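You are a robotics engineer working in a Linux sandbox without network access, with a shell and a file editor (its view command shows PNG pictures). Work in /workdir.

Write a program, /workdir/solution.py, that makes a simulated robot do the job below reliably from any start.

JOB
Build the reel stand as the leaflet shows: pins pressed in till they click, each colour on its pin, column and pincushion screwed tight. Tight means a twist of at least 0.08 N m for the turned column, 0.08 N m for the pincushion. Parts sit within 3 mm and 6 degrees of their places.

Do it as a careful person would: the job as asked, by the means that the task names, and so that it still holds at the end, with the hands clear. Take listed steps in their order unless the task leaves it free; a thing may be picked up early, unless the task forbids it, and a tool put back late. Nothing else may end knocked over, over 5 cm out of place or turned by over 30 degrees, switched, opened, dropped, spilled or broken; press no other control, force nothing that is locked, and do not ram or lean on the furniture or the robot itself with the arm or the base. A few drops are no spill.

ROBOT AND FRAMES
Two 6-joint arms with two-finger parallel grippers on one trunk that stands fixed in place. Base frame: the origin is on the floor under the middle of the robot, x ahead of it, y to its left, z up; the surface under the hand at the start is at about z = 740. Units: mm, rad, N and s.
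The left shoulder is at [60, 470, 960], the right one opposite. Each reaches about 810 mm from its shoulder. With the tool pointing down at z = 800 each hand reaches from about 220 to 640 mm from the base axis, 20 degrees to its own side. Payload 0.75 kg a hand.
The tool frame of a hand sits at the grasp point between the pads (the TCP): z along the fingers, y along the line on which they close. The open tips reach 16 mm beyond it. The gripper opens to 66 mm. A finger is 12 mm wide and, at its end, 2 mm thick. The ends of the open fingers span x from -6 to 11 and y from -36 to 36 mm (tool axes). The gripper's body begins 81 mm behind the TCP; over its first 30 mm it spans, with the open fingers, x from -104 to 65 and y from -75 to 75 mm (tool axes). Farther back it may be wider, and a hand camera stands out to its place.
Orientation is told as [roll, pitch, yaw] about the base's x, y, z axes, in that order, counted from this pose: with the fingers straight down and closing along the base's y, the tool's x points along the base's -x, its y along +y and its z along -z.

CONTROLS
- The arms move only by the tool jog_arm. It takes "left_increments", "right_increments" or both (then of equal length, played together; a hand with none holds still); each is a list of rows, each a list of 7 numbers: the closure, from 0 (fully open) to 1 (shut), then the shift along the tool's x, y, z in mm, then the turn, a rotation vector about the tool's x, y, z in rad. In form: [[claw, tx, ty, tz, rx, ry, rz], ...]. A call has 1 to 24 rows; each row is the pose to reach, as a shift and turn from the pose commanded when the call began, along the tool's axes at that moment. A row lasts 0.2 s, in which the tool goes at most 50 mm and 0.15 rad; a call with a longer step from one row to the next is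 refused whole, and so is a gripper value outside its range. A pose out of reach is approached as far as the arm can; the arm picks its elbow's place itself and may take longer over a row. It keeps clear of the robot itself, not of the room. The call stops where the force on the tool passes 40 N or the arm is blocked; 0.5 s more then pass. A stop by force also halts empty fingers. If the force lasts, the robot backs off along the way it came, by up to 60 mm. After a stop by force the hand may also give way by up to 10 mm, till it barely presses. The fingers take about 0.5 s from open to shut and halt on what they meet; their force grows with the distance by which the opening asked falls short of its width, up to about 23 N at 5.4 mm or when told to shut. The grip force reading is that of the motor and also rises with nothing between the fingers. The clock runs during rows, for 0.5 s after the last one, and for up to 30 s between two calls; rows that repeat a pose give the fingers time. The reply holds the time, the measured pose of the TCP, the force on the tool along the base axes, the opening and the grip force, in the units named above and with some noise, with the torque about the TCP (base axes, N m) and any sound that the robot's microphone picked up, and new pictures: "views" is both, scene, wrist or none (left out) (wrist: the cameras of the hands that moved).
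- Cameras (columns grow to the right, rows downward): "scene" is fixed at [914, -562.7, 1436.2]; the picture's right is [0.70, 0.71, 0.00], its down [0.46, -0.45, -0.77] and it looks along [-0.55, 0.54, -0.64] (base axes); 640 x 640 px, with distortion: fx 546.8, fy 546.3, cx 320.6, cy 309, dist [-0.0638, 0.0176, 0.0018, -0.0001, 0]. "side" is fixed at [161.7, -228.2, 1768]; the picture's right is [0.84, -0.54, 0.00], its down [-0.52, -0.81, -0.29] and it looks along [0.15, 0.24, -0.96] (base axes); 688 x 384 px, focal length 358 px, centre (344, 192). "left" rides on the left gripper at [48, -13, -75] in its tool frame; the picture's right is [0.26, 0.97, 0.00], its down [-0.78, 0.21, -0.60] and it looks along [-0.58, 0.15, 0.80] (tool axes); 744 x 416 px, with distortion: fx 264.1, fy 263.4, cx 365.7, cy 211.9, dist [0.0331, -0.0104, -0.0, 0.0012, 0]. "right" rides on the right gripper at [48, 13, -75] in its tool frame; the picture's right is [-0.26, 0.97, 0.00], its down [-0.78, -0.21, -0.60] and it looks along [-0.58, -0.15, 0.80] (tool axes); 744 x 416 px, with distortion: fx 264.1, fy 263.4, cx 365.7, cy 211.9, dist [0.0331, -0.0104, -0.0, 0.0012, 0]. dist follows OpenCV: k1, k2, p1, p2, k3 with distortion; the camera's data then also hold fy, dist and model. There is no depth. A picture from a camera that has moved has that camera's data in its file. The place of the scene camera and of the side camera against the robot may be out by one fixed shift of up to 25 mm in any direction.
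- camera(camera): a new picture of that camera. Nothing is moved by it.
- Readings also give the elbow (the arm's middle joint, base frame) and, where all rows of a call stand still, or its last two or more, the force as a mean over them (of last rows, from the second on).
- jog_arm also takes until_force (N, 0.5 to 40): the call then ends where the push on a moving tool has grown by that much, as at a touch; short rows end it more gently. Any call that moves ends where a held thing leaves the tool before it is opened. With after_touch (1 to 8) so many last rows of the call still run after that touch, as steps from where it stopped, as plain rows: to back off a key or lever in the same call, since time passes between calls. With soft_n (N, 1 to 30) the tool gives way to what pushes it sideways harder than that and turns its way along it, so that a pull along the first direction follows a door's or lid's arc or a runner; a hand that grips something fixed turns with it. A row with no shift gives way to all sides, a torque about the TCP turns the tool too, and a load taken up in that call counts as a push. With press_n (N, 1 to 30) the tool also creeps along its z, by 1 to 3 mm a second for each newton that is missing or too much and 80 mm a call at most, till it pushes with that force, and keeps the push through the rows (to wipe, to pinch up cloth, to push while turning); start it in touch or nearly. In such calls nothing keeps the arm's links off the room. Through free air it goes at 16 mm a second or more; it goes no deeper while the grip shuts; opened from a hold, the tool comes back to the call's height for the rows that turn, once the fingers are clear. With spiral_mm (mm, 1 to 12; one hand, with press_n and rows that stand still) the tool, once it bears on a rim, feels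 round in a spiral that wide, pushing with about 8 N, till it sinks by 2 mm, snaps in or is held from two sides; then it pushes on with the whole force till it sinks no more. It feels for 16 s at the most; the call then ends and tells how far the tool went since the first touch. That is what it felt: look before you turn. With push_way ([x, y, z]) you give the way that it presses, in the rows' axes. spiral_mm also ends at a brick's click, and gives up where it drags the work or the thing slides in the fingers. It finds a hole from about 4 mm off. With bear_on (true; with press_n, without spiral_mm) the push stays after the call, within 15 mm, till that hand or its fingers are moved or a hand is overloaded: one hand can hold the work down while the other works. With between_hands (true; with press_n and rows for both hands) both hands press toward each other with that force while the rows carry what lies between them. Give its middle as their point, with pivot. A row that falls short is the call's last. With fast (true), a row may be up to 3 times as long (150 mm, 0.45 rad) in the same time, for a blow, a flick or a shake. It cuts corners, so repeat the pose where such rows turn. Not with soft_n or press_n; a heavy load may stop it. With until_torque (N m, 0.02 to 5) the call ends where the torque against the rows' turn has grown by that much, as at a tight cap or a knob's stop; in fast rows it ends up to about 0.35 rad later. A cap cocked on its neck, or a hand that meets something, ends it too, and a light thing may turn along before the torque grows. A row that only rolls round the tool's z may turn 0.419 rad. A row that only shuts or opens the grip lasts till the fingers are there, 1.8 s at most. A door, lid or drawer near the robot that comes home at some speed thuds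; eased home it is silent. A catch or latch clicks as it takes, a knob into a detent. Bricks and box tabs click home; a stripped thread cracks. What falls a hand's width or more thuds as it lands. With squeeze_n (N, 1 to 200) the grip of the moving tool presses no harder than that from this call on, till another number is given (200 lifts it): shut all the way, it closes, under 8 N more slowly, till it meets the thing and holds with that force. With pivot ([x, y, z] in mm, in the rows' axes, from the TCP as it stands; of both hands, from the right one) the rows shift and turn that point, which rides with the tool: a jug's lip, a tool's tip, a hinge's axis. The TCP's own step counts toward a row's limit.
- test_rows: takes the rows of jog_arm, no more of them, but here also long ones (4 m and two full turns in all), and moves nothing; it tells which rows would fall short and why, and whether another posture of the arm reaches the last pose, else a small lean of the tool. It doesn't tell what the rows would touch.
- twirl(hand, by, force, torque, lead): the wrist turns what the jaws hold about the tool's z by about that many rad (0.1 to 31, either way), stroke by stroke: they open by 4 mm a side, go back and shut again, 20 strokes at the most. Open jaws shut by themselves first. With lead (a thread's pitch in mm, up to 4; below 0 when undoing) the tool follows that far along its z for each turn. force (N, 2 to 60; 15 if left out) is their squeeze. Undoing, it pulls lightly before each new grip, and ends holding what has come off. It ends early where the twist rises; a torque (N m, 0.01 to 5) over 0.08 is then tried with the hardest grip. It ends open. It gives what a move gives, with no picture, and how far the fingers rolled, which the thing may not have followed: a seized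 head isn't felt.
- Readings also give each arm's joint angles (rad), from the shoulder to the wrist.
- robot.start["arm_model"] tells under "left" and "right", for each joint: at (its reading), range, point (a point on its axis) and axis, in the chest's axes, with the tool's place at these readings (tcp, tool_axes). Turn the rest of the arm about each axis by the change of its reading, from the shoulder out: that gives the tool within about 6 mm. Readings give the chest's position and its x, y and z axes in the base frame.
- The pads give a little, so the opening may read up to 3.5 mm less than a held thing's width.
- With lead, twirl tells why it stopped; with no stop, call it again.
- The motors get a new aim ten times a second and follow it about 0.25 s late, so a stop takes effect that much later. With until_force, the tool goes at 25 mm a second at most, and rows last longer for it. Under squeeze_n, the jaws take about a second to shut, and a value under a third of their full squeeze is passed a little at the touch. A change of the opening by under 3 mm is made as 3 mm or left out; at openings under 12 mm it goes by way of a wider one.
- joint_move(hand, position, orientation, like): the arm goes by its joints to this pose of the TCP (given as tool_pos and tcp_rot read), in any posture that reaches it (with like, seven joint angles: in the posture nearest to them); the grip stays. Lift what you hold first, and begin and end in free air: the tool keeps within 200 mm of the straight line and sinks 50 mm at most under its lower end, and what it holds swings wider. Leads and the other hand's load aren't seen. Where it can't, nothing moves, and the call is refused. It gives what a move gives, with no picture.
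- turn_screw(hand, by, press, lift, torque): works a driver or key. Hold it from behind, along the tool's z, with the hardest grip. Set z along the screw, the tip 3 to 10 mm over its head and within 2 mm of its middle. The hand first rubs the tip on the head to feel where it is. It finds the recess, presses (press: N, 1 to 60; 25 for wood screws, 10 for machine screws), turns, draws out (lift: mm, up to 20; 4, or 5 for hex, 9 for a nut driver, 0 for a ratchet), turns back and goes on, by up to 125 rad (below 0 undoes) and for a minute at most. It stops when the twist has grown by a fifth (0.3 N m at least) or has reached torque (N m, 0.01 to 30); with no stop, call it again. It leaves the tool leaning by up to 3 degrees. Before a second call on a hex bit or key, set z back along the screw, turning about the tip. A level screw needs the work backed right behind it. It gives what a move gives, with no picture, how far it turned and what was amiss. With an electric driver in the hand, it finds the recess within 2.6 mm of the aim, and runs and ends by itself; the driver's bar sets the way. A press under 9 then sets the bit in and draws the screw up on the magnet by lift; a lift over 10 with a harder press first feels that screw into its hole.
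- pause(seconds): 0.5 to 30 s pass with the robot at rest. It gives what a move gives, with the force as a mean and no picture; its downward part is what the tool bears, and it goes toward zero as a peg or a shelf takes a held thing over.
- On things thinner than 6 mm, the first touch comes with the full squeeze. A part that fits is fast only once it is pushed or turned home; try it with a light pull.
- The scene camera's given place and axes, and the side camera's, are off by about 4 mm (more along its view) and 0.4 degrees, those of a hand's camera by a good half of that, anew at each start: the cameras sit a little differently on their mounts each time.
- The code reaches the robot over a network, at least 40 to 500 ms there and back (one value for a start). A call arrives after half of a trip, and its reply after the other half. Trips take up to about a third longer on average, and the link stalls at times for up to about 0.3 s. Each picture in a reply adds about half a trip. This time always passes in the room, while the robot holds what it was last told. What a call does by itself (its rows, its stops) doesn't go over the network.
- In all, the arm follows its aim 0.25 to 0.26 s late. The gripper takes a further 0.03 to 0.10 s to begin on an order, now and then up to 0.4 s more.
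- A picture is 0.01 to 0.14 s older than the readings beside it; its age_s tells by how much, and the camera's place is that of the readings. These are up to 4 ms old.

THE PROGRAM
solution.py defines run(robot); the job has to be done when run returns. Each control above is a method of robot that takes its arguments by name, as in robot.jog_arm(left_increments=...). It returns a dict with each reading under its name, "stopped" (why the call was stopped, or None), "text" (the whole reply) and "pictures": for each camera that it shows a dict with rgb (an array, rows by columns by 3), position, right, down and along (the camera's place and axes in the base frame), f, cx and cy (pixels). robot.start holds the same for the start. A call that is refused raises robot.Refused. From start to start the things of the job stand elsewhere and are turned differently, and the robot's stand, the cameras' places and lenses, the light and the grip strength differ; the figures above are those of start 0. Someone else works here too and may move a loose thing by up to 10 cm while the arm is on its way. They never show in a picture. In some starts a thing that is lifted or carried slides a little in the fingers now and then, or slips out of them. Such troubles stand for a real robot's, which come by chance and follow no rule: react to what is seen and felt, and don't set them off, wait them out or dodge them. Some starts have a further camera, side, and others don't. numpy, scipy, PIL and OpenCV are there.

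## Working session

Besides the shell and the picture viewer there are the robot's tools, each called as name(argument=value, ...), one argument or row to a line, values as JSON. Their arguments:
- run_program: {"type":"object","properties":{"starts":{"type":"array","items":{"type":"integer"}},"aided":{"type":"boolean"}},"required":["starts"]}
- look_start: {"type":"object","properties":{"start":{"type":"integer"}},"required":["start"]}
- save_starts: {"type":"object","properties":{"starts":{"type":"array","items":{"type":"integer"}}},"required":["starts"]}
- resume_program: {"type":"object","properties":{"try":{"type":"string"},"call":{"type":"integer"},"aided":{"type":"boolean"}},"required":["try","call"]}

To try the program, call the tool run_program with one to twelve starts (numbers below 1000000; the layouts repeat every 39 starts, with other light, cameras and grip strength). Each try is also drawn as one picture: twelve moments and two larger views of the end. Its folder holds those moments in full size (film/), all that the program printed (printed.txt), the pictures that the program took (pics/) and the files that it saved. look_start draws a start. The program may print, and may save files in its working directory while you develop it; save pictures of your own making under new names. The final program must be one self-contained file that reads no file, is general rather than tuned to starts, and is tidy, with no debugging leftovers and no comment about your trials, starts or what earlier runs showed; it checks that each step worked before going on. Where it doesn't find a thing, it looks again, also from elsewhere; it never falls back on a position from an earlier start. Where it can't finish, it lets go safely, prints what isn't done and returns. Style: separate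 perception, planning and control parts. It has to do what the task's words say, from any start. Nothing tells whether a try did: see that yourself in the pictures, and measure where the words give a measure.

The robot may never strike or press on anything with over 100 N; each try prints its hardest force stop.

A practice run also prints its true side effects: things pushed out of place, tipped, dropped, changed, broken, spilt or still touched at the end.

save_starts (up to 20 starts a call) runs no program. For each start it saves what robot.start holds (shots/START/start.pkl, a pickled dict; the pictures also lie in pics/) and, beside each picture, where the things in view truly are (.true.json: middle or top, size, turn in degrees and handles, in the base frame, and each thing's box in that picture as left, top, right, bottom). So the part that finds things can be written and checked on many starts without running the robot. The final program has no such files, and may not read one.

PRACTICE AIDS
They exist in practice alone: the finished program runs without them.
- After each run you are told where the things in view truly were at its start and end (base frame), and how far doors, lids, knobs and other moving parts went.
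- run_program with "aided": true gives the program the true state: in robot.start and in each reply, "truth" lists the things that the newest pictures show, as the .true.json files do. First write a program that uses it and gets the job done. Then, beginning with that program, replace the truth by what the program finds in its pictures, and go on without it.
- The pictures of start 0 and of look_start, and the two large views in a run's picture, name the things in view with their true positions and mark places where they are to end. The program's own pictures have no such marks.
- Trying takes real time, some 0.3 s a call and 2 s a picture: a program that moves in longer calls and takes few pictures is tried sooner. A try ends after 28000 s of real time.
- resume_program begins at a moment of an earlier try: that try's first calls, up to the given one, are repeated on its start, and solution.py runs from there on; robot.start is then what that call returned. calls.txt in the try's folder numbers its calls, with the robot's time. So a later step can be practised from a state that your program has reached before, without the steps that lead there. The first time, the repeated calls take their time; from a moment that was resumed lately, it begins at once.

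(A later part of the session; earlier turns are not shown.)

```bash
cd /workdir && sed -n 620,1010p solution.py
```

```text
    picture's. The riders move with the camera, and the bodies in the dict holders with their holders."""
    free, holders = free or {}, holders or {}
    covs = [np.eye(6) * 1e-12 if camera_cov is None else camera_cov] + list(free.values())
    blocks = [slice(6 * i, 6 * i + 6) for i in range(len(covs))]
    prior, moved = np.zeros((6 * len(covs),) * 2), np.zeros(6 * len(covs))
    for block, cov in zip(blocks, covs):
        prior[block, block] = inv(cov)
    groups = [[leader] + [body for body in bodies if leader in (holders.get(body), holders.get(holders.get(body)))]
              for leader in free]
    for reach in reaches:
        edges = Edges(picture, bodies, wanted)
        if not len(edges.uv):
            return Fit(0., covs[0], free, dict.fromkeys(bodies, 0), dict.fromkeys(bodies, 0.))
        edges.search(picture, reach)
        of = {body: edges.who == i for i, body in enumerate(bodies)}
        standing = ~np.isin(edges.who, [bodies.index(body) for body in riders])
        J = np.hstack([-edges.jacobian(picture, picture.eye) * standing[:, None]] +
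                      [edges.jacobian(picture, group[0].T[:3, 3]) * sum(of[body] for body in group)[:, None]
                       for group in groups])
        step = np.zeros(len(moved))
        for width in np.geomspace(reach, max(.9, reach / 5), 8):
            offsets, merit = edges.match(J @ step, width)
            weight = merit * edges.trust / max(1, width / 1.5) ** 2
            information = J.T @ (J * weight[:, None]) + prior
            step = np.linalg.solve(information, J.T @ (weight * offsets) - prior @ moved)
        moved += step
        for block, group in zip(blocks[1:], groups):
            motion = nudge(group[0].T, step[block]) @ inv(group[0].T)
            for body in group:
                body.T = motion @ body.T
        before, picture.T = picture.T, nudge(picture.T, step[:6])
        for body in riders:
            body.T = picture.T @ inv(before) @ body.T
    good = np.clip((edges.match(J @ step, 1.2)[1] - .1) / .4, 0, 1) * edges.trust
    cov, counts = inv(information), {body: edges.trust[k].sum() for body, k in of.items()}
    return Fit(good.sum() / edges.trust.sum(), cov[:6, :6], {body: cov[b, b] for b, body in zip(blocks[1:], free)},
               counts, {body: good[k].sum() / max(counts[body], 1e-9) for body, k in of.items()})


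def likely_camera_poses(picture, bodies, span, count=3):
    """Turns the camera about itself by up to span radians; gives the poses where the edges agree best."""
    edges = Edges(picture, bodies, pitch=9)
    jump = edges.profile.sum(1)
    k = norm(jump) > 15
    if k.sum() < 10:
        return [picture.T]
    points, across, jump, image = edges.points[k], edges.across[k], unit(jump[k]), picture.blurred(2.8)
    angles, turns, scores = np.arange(-span, span + 1e-6, 4 / picture.f), [], []
    for roll in np.linspace(-.6 * span, .6 * span, 9):
        R = Rotation.from_rotvec([(a, b, roll) for a in angles for b in angles]).as_matrix()
        uv = picture.pixels(points @ R.transpose(0, 2, 1))
        seen = picture.sample(uv + 3 * across, image) - picture.sample(uv - 3 * across, image)
        agree = np.maximum((seen * jump).sum(2), 0) ** 2 / ((seen ** 2).sum(2) + 60)
        scores.append((agree * picture.shows(uv)).mean(1))
        turns.append(R)
    turns, scores, poses = np.concatenate(turns), np.concatenate(scores), []
    for _ in range(count):
        best = turns[scores.argmax()]
        poses.append(picture.T @ pose(best.T))
        scores[norm(turns[:, 2] - best[2]) < 12 / picture.f] = 0
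    return poses


def orient(picture, bodies, camera_cov, span):
    """Finds a roughly known camera's pose from the bodies in its picture."""
    results = []
    for T in likely_camera_poses(picture, bodies, span):
        picture.T = T
        results.append((fit(picture, bodies, camera_cov, reaches=(14, 8, 4)).quality, picture.T))
    quality, picture.T = max(results, key=lambda result: result[0])
    return quality


def blueness(picture, points):
    """How blue the picture is at these points, and where it is bright enough to tell."""
    uv = picture.project(points)
    rgb = picture.sample(uv, cv2.GaussianBlur(picture.rgb, (0, 0), 1))
    usable = picture.shows(uv) & (rgb.max(-1) > .45 * np.percentile(picture.rgb.max(2), 80))
    return np.log((rgb[..., 2] + 10) / (rgb[..., 0] + 10)), usable


def plane(xs, ys, z):
    return np.stack(np.broadcast_arrays(xs[:, None], ys, z), -1).astype(float)


def best_placing(votes, points, pattern, size):
    """The pose on the plane of points at which pattern(x, y) agrees best with the votes."""
    cell, results = points[1, 0, 0] - points[0, 0, 0], []
    window = plane(*(np.arange(-(half // cell), half // cell + 1) * cell for half in size), 0)
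    for yaw in np.arange(-.26, .261, .02):
        x, y, _ = np.moveaxis(carry(spin(-yaw), window), -1, 0)
        score = cv2.filter2D(np.float32(votes), -1, pattern(x, y), borderType=cv2.BORDER_CONSTANT)
        results.append((score.max(), shift(*points.reshape(-1, 3)[score.argmax()]) @ spin(yaw)))
    return max(results, key=lambda result: result[0])[1]


def find_mat(picture):
    """The board frame in the robot's base frame, roughly, from the outline of the blue mat."""
    def mat(x, y):
        outside = np.maximum(np.maximum(MAT_X[0] - x, x - MAT_X[1]), np.abs(y) - MAT_Y[1])
        return np.where((outside < 0) & (np.maximum(np.abs(x), np.abs(y)) > 70), 1., -1. * (outside < 35))

    points = plane(np.arange(0, 1000, 5), np.arange(-900, 900, 5), TABLE_TOP + MAT_THICKNESS)
    blue, usable = blueness(picture, points)
    votes = np.clip((blue - np.percentile(blue[usable], (10, 95)).mean()) / .15, -1, 1) * usable
    return best_placing(votes, points, mat, (280, 460))


def find_easel(pictures):
    """The easel's pose, from where the leaflet's white margin meets the table."""
    def foot(x, y):
        return np.sign(x) * (np.abs(x) < 14) * np.where(np.abs(y) < EASEL_HALF_WIDTH, 1., -1. * (x > 0))

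    points, votes = plane(np.arange(MAT_X[1] + 6, 400, 3), np.arange(-500, 500, 3), -MAT_THICKNESS), 0
    for picture in pictures:
        blue, usable = blueness(picture, points)
        votes = votes + np.clip((blue + .1) / .12, -1, 1) * usable
    return shift(z=MAT_THICKNESS) @ best_placing(votes, points, foot, (75, EASEL_HALF_WIDTH + 30))


def find_board(picture, bodies):
    """The board frame in the robot's base frame and how well the bodies fit. Puts the fixed camera's
    picture into the board frame."""
    given = picture.T
    picture.T = inv(find_mat(picture)) @ given
    orient(picture, bodies, spread(15, .02), .03)
    picture.balance(bodies)
    quality = fit(picture, bodies, spread(5, .01)).quality
    T = given @ inv(picture.T)
    return shift(*T[:2, 3], TABLE_TOP + MAT_THICKNESS) @ spin(np.arctan2(T[1, 0], T[0, 0])), quality


def measure_mount(picture, mount, opening):
    """The hand camera's pose in the frame of the fingers, from the fingers' outlines."""
    grey, share = cv2.GaussianBlur(picture.rgb.mean(2), (0, 0), .7), np.linspace(0, 1, 16)[:, None]
    lines = np.array([(a + share * (b - a) + (0, opening / 2, 0)) * (1, side, 1)
                      for side in (1, -1) for a, b in FINGER_LINES])
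    cores = np.repeat([(4, side * (opening / 2 + 2), -10) for side in (1, -1)], 3, axis=0)
    prior, twist = inv(spread(2.2, .002)), np.zeros(6)

    def project(twist, points):
        return picture.pixels(carry(inv(nudge(mount, twist)), points))

    for reach in (22, 14, 8, 5, 3, 2, 2):
        uv = project(twist, lines)
        outward = unit(uv[:, -1] - uv[:, 0])[:, ::-1] * [1, -1]
        outward *= np.sign(((uv.mean(1) - project(twist, cores)) * outward).sum(1))[:, None]
        outward, uv, at = np.repeat(outward, len(share), 0), uv.reshape(-1, 2), np.arange(-reach - 2, reach + 2.1, .5)
        seen = picture.sample(uv[:, None] + outward[:, None] * at[:, None], grey)
        rise = seen[:, 4:-2] - seen[:, 2:-4]
        score = rise * (seen[:, :-6] < .55 * seen[:, 6:]) * (seen[:, :-6] < .45 * np.percentile(grey, 85))
        i, j = np.arange(len(uv)), np.clip(score.argmax(1), 1, rise.shape[1] - 2)
        a, b, c = rise[i, j - 1], rise[i, j], rise[i, j + 1]
        offset = at[3:-3][j] + .5 * np.clip(.5 * (a - c) / np.minimum(a - 2 * b + c, -1e-6), -1, 1)
        weight = (score[i, j] > 4) * picture.shows(uv, 5) / (1 + (3 * offset / reach) ** 2) ** 2
        weight *= np.repeat([1, 1, .3] * 2, len(share))
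        J = np.array([((project(twist + 1e-4 * e, lines).reshape(-1, 2) - uv) * outward).sum(1) * 1e4
                      for e in np.eye(6)]).T
        twist = twist + np.linalg.solve(J.T @ (J * weight[:, None]) + prior, J.T @ (weight * offset) - prior @ twist)
    return nudge(mount, twist), weight.sum() / (4.6 * len(share))


class Calibration:
    """Where an arm's fingers truly are for its joint readings, learnt from its camera's pictures.

    A Kalman filter holds the joints' offsets (6), the shoulder's shift (3), a lasting twist of the
    tool (6) and a twist that holds only near the latest posture (6).
    """
    LASTING = np.r_[[.02] * 3, [.06] * 3, 15, 15, 3, [1] * 3, [.002] * 3]
    LOCAL = np.r_[[.7] * 3, [.004] * 3]

    def __init__(self, shoulder, side):
        self.nominal_shoulder, self.mount, self.last = shoulder, camera_mount(side), None
        self.x, self.cov = np.zeros(21), np.diag(np.r_[self.LASTING, self.LOCAL] ** 2)

    @property
    def offsets(self):
        return self.x[:6]

    @property
    def shoulder(self):
        return shift(*self.x[6:9]) @ self.nominal_shoulder

    @property
    def tool_twist(self):
        return nudge(pose(), self.x[9:15] + self.x[15:])

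    def tool(self, q):
        return self.shoulder @ forward(q + self.offsets)[0] @ self.tool_twist

    def joints(self, T):
        return inverse(inv(self.shoulder) @ T @ inv(self.tool_twist)) - self.offsets

    def jacobian(self, q, point):
        """The twist about point for each joint's turn."""
        _, axes, points = forward(q + self.offsets)
        axes = axes @ self.shoulder[:3, :3].T
        return np.c_[np.cross(axes, point - carry(self.shoulder, points)), axes].T

    def _camera(self, q):
        tool = self.tool(q)
        camera, R = tool @ self.mount, tool[:3, :3]
        by_tool = np.block([[R, skew(tool[:3, 3] - camera[:3, 3]) @ R], [np.zeros((3, 3)), R]])
        return camera, np.hstack([self.jacobian(q, camera[:3, 3]), np.eye(6, 3), by_tool, by_tool])

    def predict(self, q):
        """The camera's pose and its covariance."""
        kept = np.ones(21)
        kept[15:] = 0 if self.last is None else .9 * np.exp(-norm(q - self.last) / .6)
        self.x, self.last = self.x * kept, q
        self.cov = self.cov * np.outer(kept, kept) + np.diag(np.r_[self.LASTING ** 2 * 1e-5,
                                                                   self.LOCAL ** 2 * (1 - kept[15:] ** 2)])
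        camera, H = self._camera(q)
        return camera, H @ self.cov @ H.T

    def correct(self, q, camera, camera_cov):
        """Takes in the camera's pose as fitted under the predicted covariance."""
        start = self.x
        for _ in range(3):
            expected, H = self._camera(q)
            S = H @ self.cov @ H.T
            gain = np.linalg.solve(S, H @ self.cov).T
            self.x = start + gain @ (twist_between(expected, camera) + H @ (self.x - start))
        self.cov = self.cov - .95 * gain @ (S - camera_cov) @ gain.T


def likeness(picture, others, part, slack=0.):
    """How much better the picture is explained with the part than without: in pixels, and as a share
    of the most that could be expected. The part may first slide by up to slack mm to where that is
    most. None where it is mostly out of sight."""
    uv, scale = picture.project(carry(part.T, part.skin)), norm(part.middle - picture.eye) / picture.f
    if picture.shows(uv).mean() < .35:
        return None
    step = max(1., np.ptp(uv, axis=0).max() / 40)
    n, rim = int(slack / scale / step), 5
    uv = picture.grid(step, uv.min(0) - (n + rim) * step, uv.max(0) + (n + rim + 1) * step)
    (_, who, with_part), (_, behind, without) = picture.render(others + [part], uv), picture.render(others, uv)
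    shown, seen, without = picture.shows(uv), hue(picture.sample(uv)), hue(without)
    covered, middle = np.uint8(who == len(others)), np.pad(np.ones(np.subtract(who.shape, 2 * n), bool), n)
    inside = np.nonzero(covered & middle)
    around = np.nonzero((cv2.dilate(covered, np.ones((9, 9))) > cv2.dilate(covered, np.ones((5, 5)))) & middle)
    if shown[inside].sum() < 12:
        return None
    offsets = np.unique(np.linspace(-n, n, 13).round().astype(int))
    slides, with_part = np.array(list(itertools.product(offsets, offsets))), hue(with_part[inside])
    k = inside[0] + slides[:, 1:], inside[1] + slides[:, :1]
    unexplained = np.where(behind < 0, COLOUR_CAP / 2, colour_gap(seen, without))
    gains = ((unexplained[k] - colour_gap(seen[k], with_part)) * shown[k]).sum(1)
    best = gains.argmax()
    ray = picture.rays(picture.project(part.middle) + slides[best] * step)
    if n and ray[2] < -.3:
        part.T = shift(*(picture.eye + ray * (part.middle - picture.eye)[2] / ray[2] - part.middle)) @ part.T
    most = (np.maximum(colour_gap(without[k][best], with_part), .08) * shown[k][best]).sum()
    k = around[0] + slides[best, 1], around[1] + slides[best, 0]
    spilt = (colour_gap(seen[k], np.median(with_part, axis=0)) < unexplained[k] - .05) & shown[k]
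    alone = np.clip(1.6 - 2.2 * spilt.sum() / max(shown[k].sum(), 1), 0, 1)
    return alone * gains[best] * step ** 2 / COLOUR_CAP, alone * gains[best] / max(most, 1.)


def colour_match(part, picture, others):
    """At every other pixel: the models' depth, and how much more it looks like the part than like them."""
    seen, (depth, behind, known) = hue(picture.rgb[::2, ::2]), picture.render(others, picture.grid(2))
    lathe, known = part.solids[0], np.float32(hue(known))
    areas = norm(lathe.steps) * (lathe.profile[:-1, 0] + lathe.profile[1:, 0]) * (1.2 + lathe.normals[:, 1])
    paint = hue(.9 * np.array(max(lathe.colours, key=lambda colour: areas[(lathe.colours == colour).all(1)].sum())))
    unexplained = np.where(behind < 0, COLOUR_CAP / 2, colour_gap(seen, known))
    if part.shiny:
        paint = known * (.35, .35, 0) + np.maximum(seen, known) * (0, 0, 1)
        unexplained *= 2 * (norm(cv2.morphologyEx(known, cv2.MORPH_GRADIENT, np.ones((3, 3)))) < .1) * (behind == 0)
    match = np.clip(unexplained - (1 + part.shiny) * colour_gap(seen, paint), 0, COLOUR_CAP)
    return np.float32(np.minimum(depth, 1e4)), np.float32(match)


def colour_spots(part, pictures, others, count):
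    """The places on the table that stand out by the part's main colour, as (score, spot), the best first.
    A shiny part stands out only by what looks upward."""
    standing = [part.height - 1] if part.shiny else np.array([.25, .5, .75]) * min(part.height, 80)
    layers = [standing] + ([[part.radius + 2]] if part.can_lie else [])
    radius = 6. if part.shiny else max(part.radius, 5)
    floor = plane(np.arange(-270, 260, 2), np.arange(-600, 600, 2), 0)
    floor[..., 2] = floor_at(floor)
    x, y = np.mgrid[-45:46, -45:46] * 2
    ring = np.abs(np.hypot(x, y) - 1.3 * radius - 16) < 5
    rings = [ring & (a * x + b * y > np.abs(b * x + a * y)) for a, b in ((1, 0), (-1, 0), (0, 1), (0, -1))]
    kernels = [np.hypot(x, y) < .85 * radius] + (rings if part.shiny else [ring])
    disc, *rings = (np.float32(kernel / kernel.sum()) for kernel in kernels)
    total, weights = np.zeros((2, len(layers)) + floor.shape[:2])
    for picture in pictures:
        depth, match = colour_match(part, picture, others)
        for i, heights in enumerate(layers):
            gain = shown = 0
            for height in heights:
                uv, far = picture.project(floor + UP * height), norm(floor + UP * height - picture.eye)
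                free = picture.shows(uv) & (picture.sample(uv).max(2) > 30) & (picture.sample(uv / 2, depth) > far - 15)
                share = np.float32(free) / len(heights)
                gain, shown = gain + picture.sample(uv / 2, match) * share / COLOUR_CAP, shown + share
            weight = cv2.filter2D(shown, -1, disc) ** 2 * picture.f / far
            around = np.max([cv2.filter2D(gain, -1, ring) for ring in rings], axis=0)
            total[i] += weight * (cv2.filter2D(gain, -1, disc) - 2 * around)
            weights[i] += weight
    off_mat = np.maximum(np.maximum(MAT_X[0] - floor[..., 0], floor[..., 0] - MAT_X[1]), abs(floor[..., 1]) - MAT_Y[1])
    score, spots = (total / (weights + .6)).max(0) * np.interp(off_mat, (35, 70), (1, .5)), []
    for other in others:
        if isinstance(other, Part):
            score[norm((floor - other.middle)[..., :2]) < other.radius + radius] = 0
    while len(spots) < count and score.max() > .04:
        spots.append((score.max(), floor.reshape(-1, 3)[score.argmax()] * (1, 1, 0)))
        score[norm((floor - spots[-1][1])[..., :2]) < radius + 15] = 0
    return spots


def resting_poses(part, spot):
    """The ways in which the part could rest with its middle over spot, as (pose, covariance)."""
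    floor, half = float(floor_at(spot)), UP * part.height / 2
    edges = [(spot[0] - MAT_X[0], (-1, 0, 0)), (MAT_X[1] - spot[0], (1, 0, 0)),
             (spot[1] - MAT_Y[0], (0, -1, 0)), (MAT_Y[1] - spot[1], (0, 1, 0))]
    inside, outward = min(edges)
    near_edge = abs(inside) < part.radius + 10
    stands = [(EYE, level, spread((5, 5, .3), (.004, .004, .3))) for level in
              ((0., -MAT_THICKNESS) if near_edge else (floor,))]
    if near_edge:
        lean = np.arctan(1.3 * MAT_THICKNESS / (2 * part.radius))
        stands.append((rot(np.cross(UP, outward) * lean), part.radius * np.sin(lean) - MAT_THICKNESS,
                       spread((5, 5, 1.5), (.1, .1, .3), pivot=half)))
    for R, level, cov in stands:
        yield pose(R, spot * (1, 1, 0) - R @ half * (1, 1, 0) + UP * level), cov
    if part.can_lie:
        for yaw in np.arange(0, np.pi if part.two_way else 2 * np.pi, np.pi / 8):
            R = rot(UP * yaw) @ rot((0, np.pi / 2, 0))
            cov = spread((5, 5, .4), (.01, .04, .25), rot(UP * yaw), R @ half)
            yield pose(R, spot * (1, 1, 0) - R @ half + UP * (floor + part.radius)), cov


def misfit(part):
    """How far the part is from resting on the mat or the table, in mm."""
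    skin = carry(part.T, part.skin)
    sunk, afloat = (floor_at(skin, -2) - skin[:, 2]).max(), (skin[:, 2] - floor_at(skin, 2)).min()
    overhanging = part.T[2, 2] > .998 and part.T[2, 3] > floor_at(part.middle, 2) + 3
    return max(sunk, afloat, 6. * overhanging)


def best_turn(picture, part, others):
    """A keyed part's pose, turned about its axis to where the picture shows its pegs: their colours tell
    where they stand, and their outlines which is which."""
    start, bare, scores = part.T, Body(part.name, part.solids[:1], part.T), 0
    turns = np.array([start @ spin(angle) for angle in np.radians(np.arange(0, 360, 2))])
    for peg in part.solids[1:]:
        axis = peg.at + np.outer(np.linspace(peg.profile[0, 1] + 3, peg.profile[-1, 1] - 1, 8), UP)
        points = axis @ turns[:, :3, :3].transpose(0, 2, 1) + turns[:, None, :3, 3]
        uv = picture.project(points)
        depth, _, behind = picture.render(others + [bare], uv)
        seen, shown = hue(picture.sample(uv)), picture.shows(uv) & (depth > norm(points - picture.eye) - 2)
        scores += ((colour_gap(seen, hue(behind)) - colour_gap(seen, hue(.85 * peg.colours[0]))) * shown).sum(1)
    trials = []
    for i in (scores.argmax() + np.arange(4) * len(turns) // 4) % len(turns):
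        part.T = turns[i]
        result = fit(picture, others + [part], free={part: spread(.1, (.001, .001, .05))}, wanted=[part], reaches=(3,))
        trials.append(((result.qualities[part] - .35) * result.counts[part] + 5 * scores[i], part.T))
    part.T = start
    return max(trials, key=lambda trial: trial[0])[1]


def settle(part, picture, others, spot, witnesses=()):
    """The resting pose near spot that explains the picture best, and further pictures too, as
    (share, pose, covariance)."""
    near = [body for body in others if not isinstance(body, Part) or norm(body.middle - spot) < 160]

    def fitted(picture, T, cov, reaches):
        part.T = T
        return fit(picture, near + [part], free={part: cov}, wanted=[part], reaches=reaches).qualities[part], part.T

    def refined(T, cov):
        if part.keyed:
            fitted(picture, T, cov, (12, 6))
            T = best_turn(picture, part, near)
        quality, T = fitted(picture, T, cov, (6, 4, 2.5))
        pixels, share = likeness(picture, near, part) or (0, 0)
        odds = np.exp(-(misfit(part) / 6) ** 2) * (1 if T[2, 2] > .7 else .8)
        votes = [quality, quality] + [fitted(other, T, spread(2, .03), (3,))[0] for other in witnesses]
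        return odds * max(pixels, 0) ** .5 * (.1 + np.mean(votes)), (share + quality) / 2, T, cov

    ranked = []
    for part.T, cov in resting_poses(part, spot):
        seen = likeness(picture, near, part, 14)
        if seen:
            ranked.append((seen[0] + 1e6 * (part.T[2, 2] > .7), part.T, cov))
    results = [refined(T, cov) for _, T, cov in sorted(ranked, key=lambda entry: -entry[0])[:7]]
    if part.shiny:
        results += [refined(part.flipped(T), cov) for _, _, T, cov in results if T[2, 2] < .7]
    return max(results, key=lambda result: result[0])[1:] if results else (0., None, None)
```

```bash
cd /workdir && sed -n 1010,1420p solution.py
```

```text
def brass_share(picture, pin, others):
    """How much of a pin's length in sight looks like brass, which mirrors anything but blue; else None."""
    points = carry(pin.T, np.outer(np.linspace(.3, .95, 14) * pin.height, UP))
    shown = picture.open_to(points, others)
    return (hue(picture.sample(picture.project(points)[None])[0])[shown, 1] < -.35).mean() if shown.sum() > 3 else None


def support(picture, part, others):
    """How well the picture's colours bear a part out at its pose, up to 1; None if it is out of sight.
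    On the stand a shiny part mirrors the wood round it, so there its outline counts as well."""
    if part.slim:
        share = brass_share(picture, part, others)
        return share and .8 * share
    T, outline = part.T, 0
    if part.shiny and T[2, 3] > BOSS_TOP:
        play = spread((.5, .5, .2), .01)
        outline = fit(picture, others + [part], free={part: play}, wanted=[part], reaches=(3,)).qualities[part] - .1
        part.T = T
    seen = picture.open_to(carry(T, part.skin[::5]), others).mean() > .6 and likeness(picture, others, part, 7)
    part.T = T
    return np.clip(seen[1] + outline, -.3, .8) if seen else None


def agreement(part, pictures, others):
    """How well the pictures that show its place bear the part out there, as a mean share."""
    total, weights = 0., .3
    for picture in pictures:
        share, weight = support(picture, part, others), np.sqrt(picture.f / norm(part.middle - picture.eye))
        if share is not None:
            total, weights = total + weight * share, weights + weight
    return total / weights


def clearest(pictures, part, spot, others):
    """The picture that shows a part at this spot best, and up to two more that show it well."""
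    around = spot + np.array([(a, b, c) for a in (-1, 1) for b in (-1, 1) for c in (0, 1)]) * part.radius
    clarity = {p: p.open_to(around, others).mean() ** 3 * p.f / norm(spot - p.eye) for p in pictures}
    ranked = sorted(pictures, key=clarity.get, reverse=True)
    return ranked[:1] + [picture for picture in ranked[1:3] if clarity[picture] > .3]


def search(part, pictures, others, count=3):
    """Looks for a loose part anywhere in the pictures; gives the share and the pose at the best place."""
    best = (0., None)
    for score, spot in colour_spots(part, pictures, others, count):
        picture, *witnesses = clearest(pictures, part, spot, others)
        share, part.T, _ = settle(part, picture, others, spot, witnesses)
        if part.T is not None:
            share = (share + agreement(part, pictures, others) + 2 * score) / 4
            best = max(best, (share, part.T), key=lambda result: result[0])
        if best[0] > .36:
            break
    return best


def refit(picture, bodies, part, guesses, margin):
    """Moves the part to the best of the guesses, given as (pose, covariance), if that fits the picture's
    edges better than its present pose by the margin; tells whether it did."""
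    def trial(T, cov, reaches):
        part.T = T
        result = fit(picture, bodies, free={part: cov}, wanted=[part], reaches=reaches)
        return result.qualities[part], result.counts[part], part.T

    start = part.T
    quality, count, _ = trial(start, spread((.1, .1, .3), .003), (2.5,))
    trials = [trial(T, cov, (4, 2.5)) for T, cov in guesses]
    best, T = max(((q * min(1, n / (.6 * count + 1)), T) for q, n, T in trials), key=lambda result: result[0])
    part.T = T if best > quality + margin else start
    return best > quality + margin


def track_load(picture, bodies, load, swayed):
    """Moves a held part to where the picture shows it, if that is clearly elsewhere: it may have slid
    down in the fingers or, once it has touched something, swayed between the pads."""
    pad, across = carry(picture.fingers.T, PAD), picture.fingers.T[:3, 1]
    down = unit(across * across[2] - UP)
    axes = np.c_[np.cross(across, down), across, down]

    def guess(slide, angle, sway):
        T = shift(*pad + slide * down) @ pose(rot(across * angle)) @ shift(*-pad) @ load.T
        return T, spread((.1, .1, 1.5), (.003, sway, .003), axes, pad - T[:3, 3])

    guesses = [guess(slide, 0, .003) for slide in np.arange(-3, load.height - load.grip_height + 12, 3)]
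    if swayed:
        guesses += [guess(slide, angle, .04) for slide in (-3, 0) for angle in np.linspace(-.24, .24, 7)]
    refit(picture, bodies + [picture.fingers], load, guesses, .18 if swayed else .12)


def is_perched(picture, bodies, part, entry):
    """Whether a part that should be on its seat is clearly higher up; if so, it is moved there."""
    seat, play = part.T, spread((.5, .5, 1.2), (.08, .08, .01), pivot=UP * part.height / 2)
    refit(picture, bodies, part, [(shift(z=height) @ seat, play) for height in np.arange(6, entry + 3, 3)], .2)
    if (part.T - seat)[2, 3] < 5.5:
        part.T = seat
    return part.T is not seat


def find_lean(picture, bodies, pin):
    """Moves a pin that is loose in its hole to where it leans, if it clearly does."""
    leans = [pose(rot((.06 * np.cos(a), .06 * np.sin(a), 0))) for a in np.arange(8) * np.pi / 4]
    refit(picture, bodies, pin, [(pin.T @ lean, spread((.05, .05, .3), .015)) for lean in leans], .2)


class Scene:
    """All that is known of the things on the table. holders tells what each built-in part sits on."""
    BASE_PLAY = spread((.7, .7, .05), (.0005, .0005, .006))
    TIER_PLAY = spread((.25, .25, .1), (.002, .002, .02))

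    def __init__(self):
        self.board, self.base, self.easel = make_board(), make_base(), make_easel()
        self.pins = [make_pin(f'pin {k + 1}') for k in range(len(HOLDERS))]
        self.reels = {colour: make_reel(colour) for colour in (*LARGE_REELS, *SMALL_REELS)}
        self.column, self.tier, self.thimble, self.cushion = make_column(), make_tier(), make_thimble(), make_cushion()
        self.parts = [*self.pins, self.tier, self.cushion, self.column, *self.reels.values(), self.thimble]
        self.holders = {}

    def known(self, *but):
        bodies = [self.board, self.base, self.easel, *self.parts]
        return [body for body in bodies if body.T is not None and body not in but]

    @property
    def tier_turn(self):
        """How far the tier is turned from the base."""
        local = inv(self.base.T) @ self.tier.T
        return np.arctan2(local[1, 0], local[0, 0])

    @property
    def turntable(self):
        """The tier and all that it carries."""
        return [self.tier] + [part for part, holder in self.holders.items() if holder is self.tier]

    def turn_tier(self, angle):
        """Notes that the tier sits on the column at this turn."""
        motion = self.base.T @ shift(z=TIER_SEAT) @ spin(angle) @ inv(self.tier.T)
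        for body in self.turntable:
            body.T = motion @ body.T

    def find_turn(self, picture):
        """The tier turns at a touch: tries it at other turns too, and keeps one that fits clearly better."""
        start, changes, trials = self.tier_turn, [0, -.11, .11, -.22, .22], []
        if self.turntable == [self.tier]:
            changes.append(twist_between(self.tier.T, best_turn(picture, self.tier, self.known(self.tier)))[5])
        for change in changes:
            self.turn_tier(start + change)
            result = fit(picture, self.known() + [picture.fingers], free={self.tier: spread(.1, (.001, .001, .05))},
                         wanted=self.turntable, reaches=(6, 3), holders=self.holders)
            score = (result.quality - .35) * sum(result.counts.values())
            trials.append((score - 15, self.tier_turn) if change else (score, start))
        self.turn_tier(max(trials)[1])

    def see(self, arm, free=None):
        """Takes in the hand's newest picture: corrects the arm's calibration, the stand and the free
        parts (a dict of covariances). Gives the picture and the fit."""
        picture, calibration = Picture(arm.reply['pictures'][arm.name]), arm.calibration
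        picture.T, cov = calibration.predict(arm.q)
        riders = [make_fingers(arm.opening + (1.2 if arm.claw == 1 else 0), arm.tool)]
        if arm.load:
            arm.load.T = arm.tool @ arm.in_hand
            riders.append(arm.load)
        picture.hide(*riders)
        free = {self.base: self.BASE_PLAY, **(free or {})}
        if self.tier in self.holders:
            self.turn_tier(self.tier_turn)
            free.setdefault(self.tier, self.TIER_PLAY)
        landmarks = [self.board, *free, *(part for part in self.holders if part not in (self.thimble, self.cushion))]
        doubt = np.sqrt(np.trace(cov[3:, 3:]))
        if doubt > .035:
            orient(picture, [self.board, self.base], cov, min(2 * doubt, .2))
        picture.balance(self.known())
        result = fit(picture, self.known() + riders[:1], cov, free, riders, landmarks, holders=self.holders)
        if result.quality > .3:
            calibration.correct(arm.q, picture.T, result.camera_cov)
        for body in free:
            body.cov = result.covs[body]
        picture.fingers = riders[0]
        if self.tier in self.holders and result.counts[self.tier] > 10:
            self.find_turn(picture)
        return picture, result


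# ===================================================================================== PLANNING

PITCHES, AZIMUTHS = np.radians(np.arange(-90, 91, 5)), np.arange(24) * np.pi / 12
FINGER_GAP = 7.         # between each open finger and the part
BACK_OFF = 45.          # the hand comes in along its fingers from this far
HEADROOM = 16.          # a carried part stops this far over what it goes on or in
CRUISE = 44.            # paths keep above this height, in case a loose part has been moved
HOP_COST = 2.           # against the cost of awkward postures and tight places
FINGERTIPS = np.array([4.8, 0., 16.])

# One arm takes a part that it sees at seen_at with its tool at pick, and brings it to the place.
Hop = namedtuple('Hop', 'cost arm seen_at pick place')
# An arm holds a part with its tool at this pose; if it is screwed, it can turn it clockwise by arc.
Hold = namedtuple('Hold', 'cost arm tool arc')


class Place:
    """Where a part can go: at the pose local on the body holder. It enters by entry mm, and finds its
    way in from capture mm aside. There it may be screwed, or slide down to its seat by itself: the
    hand takes it in by depth mm only."""

    def __init__(self, holder, local, entry=0., capture=3., screwed=False, slides=False, name=None):
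        self.holder, self.local, self.entry, self.capture = holder, local, entry, capture
        self.screwed, self.slides, self.name, self.depth = screwed, slides, name, 3.2 if slides else entry

    @property
    def T(self):
        return self.holder.T @ self.local

    @property
    def let_go(self):
        """The part's pose when the hand lets go of it."""
        return shift(z=self.entry - self.depth) @ self.T


def strain(q, leeway=0.):
    """How awkward the postures are; infinite for those that the arm cannot or should not take."""
    waist, shoulder, elbow, forearm, pitch, roll = np.moveaxis(q, -1, 0)
    outward = norm(UPPER_ARM) * np.sin(shoulder + ELBOW_STRAIGHT) + FOREARM * np.sin(shoulder + elbow)
    slack = np.stack([(elbow - .5) / .45, (2.45 - elbow) / .3, (1.18 - shoulder) / .1, (pitch - .4) / .3,
                      (2.1 - pitch) / .2, (1.7 - abs(forearm)) / .6, (2.85 - abs(roll)) / .5,
                      (outward * np.cos(waist) - 70) / 40], -1)
    cost = (np.maximum(1 - slack, 0) ** 2).sum(-1) + .03 * roll ** 2 + .15 * forearm ** 2
    return np.where((slack > -leeway).all(-1), cost, np.inf)


def misgiving(arm, q):
    """What the postures cost for being like those in which this arm has just had trouble."""
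    return sum(1.5 * np.exp(-(norm(np.nan_to_num(q) - troubled) / .4) ** 2) for troubled in arm.troubled)


def platform_gap(arm, q):
    """How far the open hand stays from the robot's own platform, both as the arm reads and truly."""
    points = np.vstack([carry(forward(q + offsets)[0], OPEN_HAND) for offsets in (0, arm.calibration.offsets)])
    return (points[:, ::2] - PLATFORM_EDGE).max(1).min()


def tool_poses(point):
    """Tool poses, by pitch and azimuth, that have this point of the tool at the origin. A pitch above
    zero leans the fingers along the azimuth and takes the camera down."""
    return np.array([[spin(azimuth) @ pose(rot((0, -pitch, 0)) @ DOWN) @ shift(*-point) for azimuth in AZIMUTHS]
                     for pitch in PITCHES])


PINCHES = tool_poses(PAD)


def opening_for(part):
    return min(part.grip_width + 2 * FINGER_GAP, FULL_OPENING)


def aligned(T, axis):
    """T swung about its origin till its z lies along the axis."""
    return pose(swing(T[:3, 2], axis) @ T[:3, :3], T[:3, 3])


def nearest_equal(part, T, reference):
    """Of the poses that look the same as T for this part, the one nearest to the reference."""
    if part.two_way and T[:3, 2] @ reference[:3, 2] < 0:
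        T = part.flipped(T)
    return T if part.keyed else pose(aligned(reference, T[:3, 2])[:3, :3], T[:3, 3])


def levelled(part, T):
    """T turned about the part's axis so that its y is level, if that makes no difference to the part."""
    across = np.cross(UP, T[:3, 2])
    if part.keyed or norm(across) < .05:
        return T
    return pose(np.c_[np.cross(unit(across), T[:3, 2]), unit(across), T[:3, 2]], T[:3, 3])


def off_the_floor(tools, opening):
    """The tool poses, raised where the fingertips would touch the mat or the table."""
    tips = np.vstack([np.add(FINGER_TIP[:4], (0, opening / 2, 0)) * (1, side, 1) for side in (1, -1)])
    tips = tips @ np.swapaxes(tools[..., :3, :3], -1, -2) + tools[..., None, :3, 3]
    tools = tools.copy()
    tools[..., 2, 3] += np.maximum((floor_at(tips) + 1.5 - tips[..., 2]).max(-1), 0)
    return tools


def envelope(part, T):
    """A prism round the part at the pose T."""
    a = np.arange(8) * np.pi / 4
    return Hull(carry(T, [(1.06 * part.radius * np.cos(b), 1.06 * part.radius * np.sin(b), z)
                          for b in a for z in (0, part.height)]))


def clearance(tools, opening, points, load=None):
    """For each tool pose, how far the hand and its load stay from the points and the floor."""
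    room = np.empty(len(tools))
    outline = [np.add(hull.corners, (0, opening / 2, 0)) * (1, side, 1) for hull in FINGER for side in (1, -1)]
    outline = np.vstack(outline + ([load.corners] if load else []))
    for i, T in enumerate(tools):
        local = carry(inv(T), points)
        near = local[norm(local) < 190]
        folded = np.c_[near[:, 0], np.abs(near[:, 1]) - opening / 2, near[:, 2]]
        slim, bulky = carry(T, outline), carry(T, PALM_OUTLINE)
        room[i] = np.concatenate(
            [hull.distance(folded) for hull in FINGER] +
            [hull.distance(local[local[:, 2] < -30]) - 4 for hull in PALM] +
            [slim[:, 2] - floor_at(slim) + 4, bulky[:, 2] - floor_at(bulky, 20) - 4] +
            ([load.distance(near)] if load else [])).min()
    return room


def surface(bodies):
    """Points on all of the bodies that stand out above the mat."""
    return np.vstack([carry(body.T, body.skin) for body in bodies])


class Station:
    """What it costs each arm to hold a part at a place, by pitch and azimuth of the grip; or, for a part
    that is in the hand already, by azimuth alone. With leeway, more awkward grips are put up with."""

    def __init__(self, part, place, arms, points, leeway=0., in_hand=None):
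        self.part, self.place, self.arms, self.points, self.leeway = part, place, arms, points, leeway
        if in_hand is None:
            self.tools = off_the_floor(place.let_go @ shift(z=part.grip_height) @ PINCHES, opening_for(part))
        else:
            self.tools = place.let_go @ np.array([[spin(a) for a in ([0] if part.keyed else AZIMUTHS)]]) @ inv(in_hand)
        stages = (self.tools, self.tools @ shift(z=-BACK_OFF), shift(z=place.depth + HEADROOM) @ self.tools)
        camera_side, across, along = np.moveaxis(self.tools[..., 2, :3], -1, 0)
        self.joints = np.array([[arm.calibration.joints(T) for T in stages] for arm in arms])
        self.cost = (strain(self.joints, leeway).max(1) + 1.2 * np.arccos(np.clip(-along, -1, 1)) ** 2 +
                     20 * across ** 2 + 3 * np.maximum(camera_side + .1, 0) ** 2)
        self.cost[:, np.maximum(np.abs(across) - .4, along + .35) > leeway / 2] = np.inf
        self.arcs, self.checked = np.zeros(self.cost.shape), False

    def check(self):
        """Adds the cost of coming close to things, which takes longer to find."""
        opening, usable, self.checked = opening_for(self.part), np.isfinite(self.cost).any(0), True
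        points = np.vstack([self.points[norm(self.points - self.place.T[:3, 3]) < 270],
                            carry(self.place.let_go, self.part.skin)])
        room, least = np.where(usable, np.inf, -1.), 2 - 5 * self.leeway
        for back in (0, 30):
            usable = room > least
            room[usable] = np.minimum(room[usable], clearance(self.tools[usable] @ shift(z=-back), opening, points))
        self.cost = self.cost + np.where(room > least, np.maximum(1 - (room - 2) / 4.5, 0) ** 2, np.inf)
        for arm, q, cost in zip(self.arms, self.joints[:, 0], self.cost):
            usable = np.isfinite(cost)
            gaps = np.array([platform_gap(arm, posture) for posture in q[usable]])
            cost[usable] += np.where(gaps > -20 * self.leeway, np.maximum(1 - gaps / 10, 0) ** 2, np.inf)
            cost += misgiving(arm, q)
        if self.place.screwed:
            self.weigh_strokes()
        return self

    def weigh_strokes(self):
        """Lets each grip cost what the best clockwise stroke from it does."""
        q, worst, options = self.joints[:, 0], self.cost, []
        smooth = np.abs(q - np.roll(q, 1, 2)).max(-1) < .7
        for steps in range(1, 17):
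            onward = np.where(np.roll(smooth, steps - 1, 2), np.roll(self.cost, steps, 2), np.inf)
            worst = np.maximum(worst, onward)
            options.append(worst + 10 / steps)
        self.cost, self.arcs = np.min(options, axis=0), (np.argmin(options, axis=0) + 1) * AZIMUTHS[1]

    @property
    def holds(self):
        """The least cost for each way of holding the part that makes a difference to it."""
        return self.cost if self.part.keyed else self.cost.min(2, keepdims=True)

    def best(self):
        index = np.unravel_index(self.cost.argmin(), self.cost.shape)
        return Hold(self.cost[index], self.arms[index[0]], self.tools[index[1:]], self.arcs[index])


def plan_hop(part, start, goal, relays, arms, points, leeway):
    """The first hop of the cheapest route for the part to its goal: directly or by way of relays."""
    ends_up = [part.T, part.flipped(part.T)] if part.two_way else [part.T]
    starts = [Place(start.holder, inv(start.holder.T) @ levelled(part, T), start.entry) for T in ends_up]
    stations = [Station(part, place, arms, points, leeway) for place in [goal] + starts + relays]
    while True:
        holds = np.array([station.holds.ravel() for station in stations])
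        hops = np.array([(holds + row).min(1) for row in holds]) + HOP_COST
        to_goal, onward = shortest_path(hops, indices=0, return_predecessors=True)
        route = [1 + to_goal[1:1 + len(starts)].argmin()]
        if not np.isfinite(to_goal[route[0]]):
            return Hop(np.inf, None, None, None, None)
        while route[-1]:
            route.append(onward[route[-1]])
        unchecked = [stations[i] for i in route if not stations[i].checked]
        if not unchecked:
            break
        unchecked[0].check()
    first, second = stations[route[0]], stations[route[1]]
    a, p, z = np.unravel_index((first.holds + second.holds).argmin(), first.holds.shape)
    pick = first.tools[p, z if part.keyed else first.cost[a, p].argmin()]
    return Hop(to_goal[route[0]], arms[a], first.place.T, pick, second.place)


def free_spots(part, board, points):
    """Places on the mat where the part can be set down with room round it."""
    spots = [np.array([x, y, 0.]) for x in (-175, -140, -100, -20) for y in range(-300, 301, 50)]
    spots = [spot for spot in spots if norm((points - spot)[:, :2]).min() > part.radius + 28
             and spot[0] - part.radius > MAT_X[0] + 5]
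    poses = [shift(*spot) @ spin(k * np.pi / 2) for spot in spots for k in range(4 if part.keyed else 1)]
    poses = [] if part.slim else poses
    if abs(part.T[2, 2]) < .5:
        lying = pose(rot((0, np.pi / 2, 0)), (-part.height / 2, 0, part.radius))
        poses += [shift(*spot) @ spin(k * np.pi / 4) @ lying for spot in spots[::3] for k in range(8)]
    return [Place(board, T) for T in poses]


def plan_press(top, arms, points):
    """The best way to set the shut fingertips on the point top from above."""
    tools = (shift(*top) @ tool_poses(FINGERTIPS)).reshape(-1, 4, 4)
    lean, options = np.arccos(np.clip(-tools[:, 2, 2], -1, 1)), []
    for arm in arms:
```

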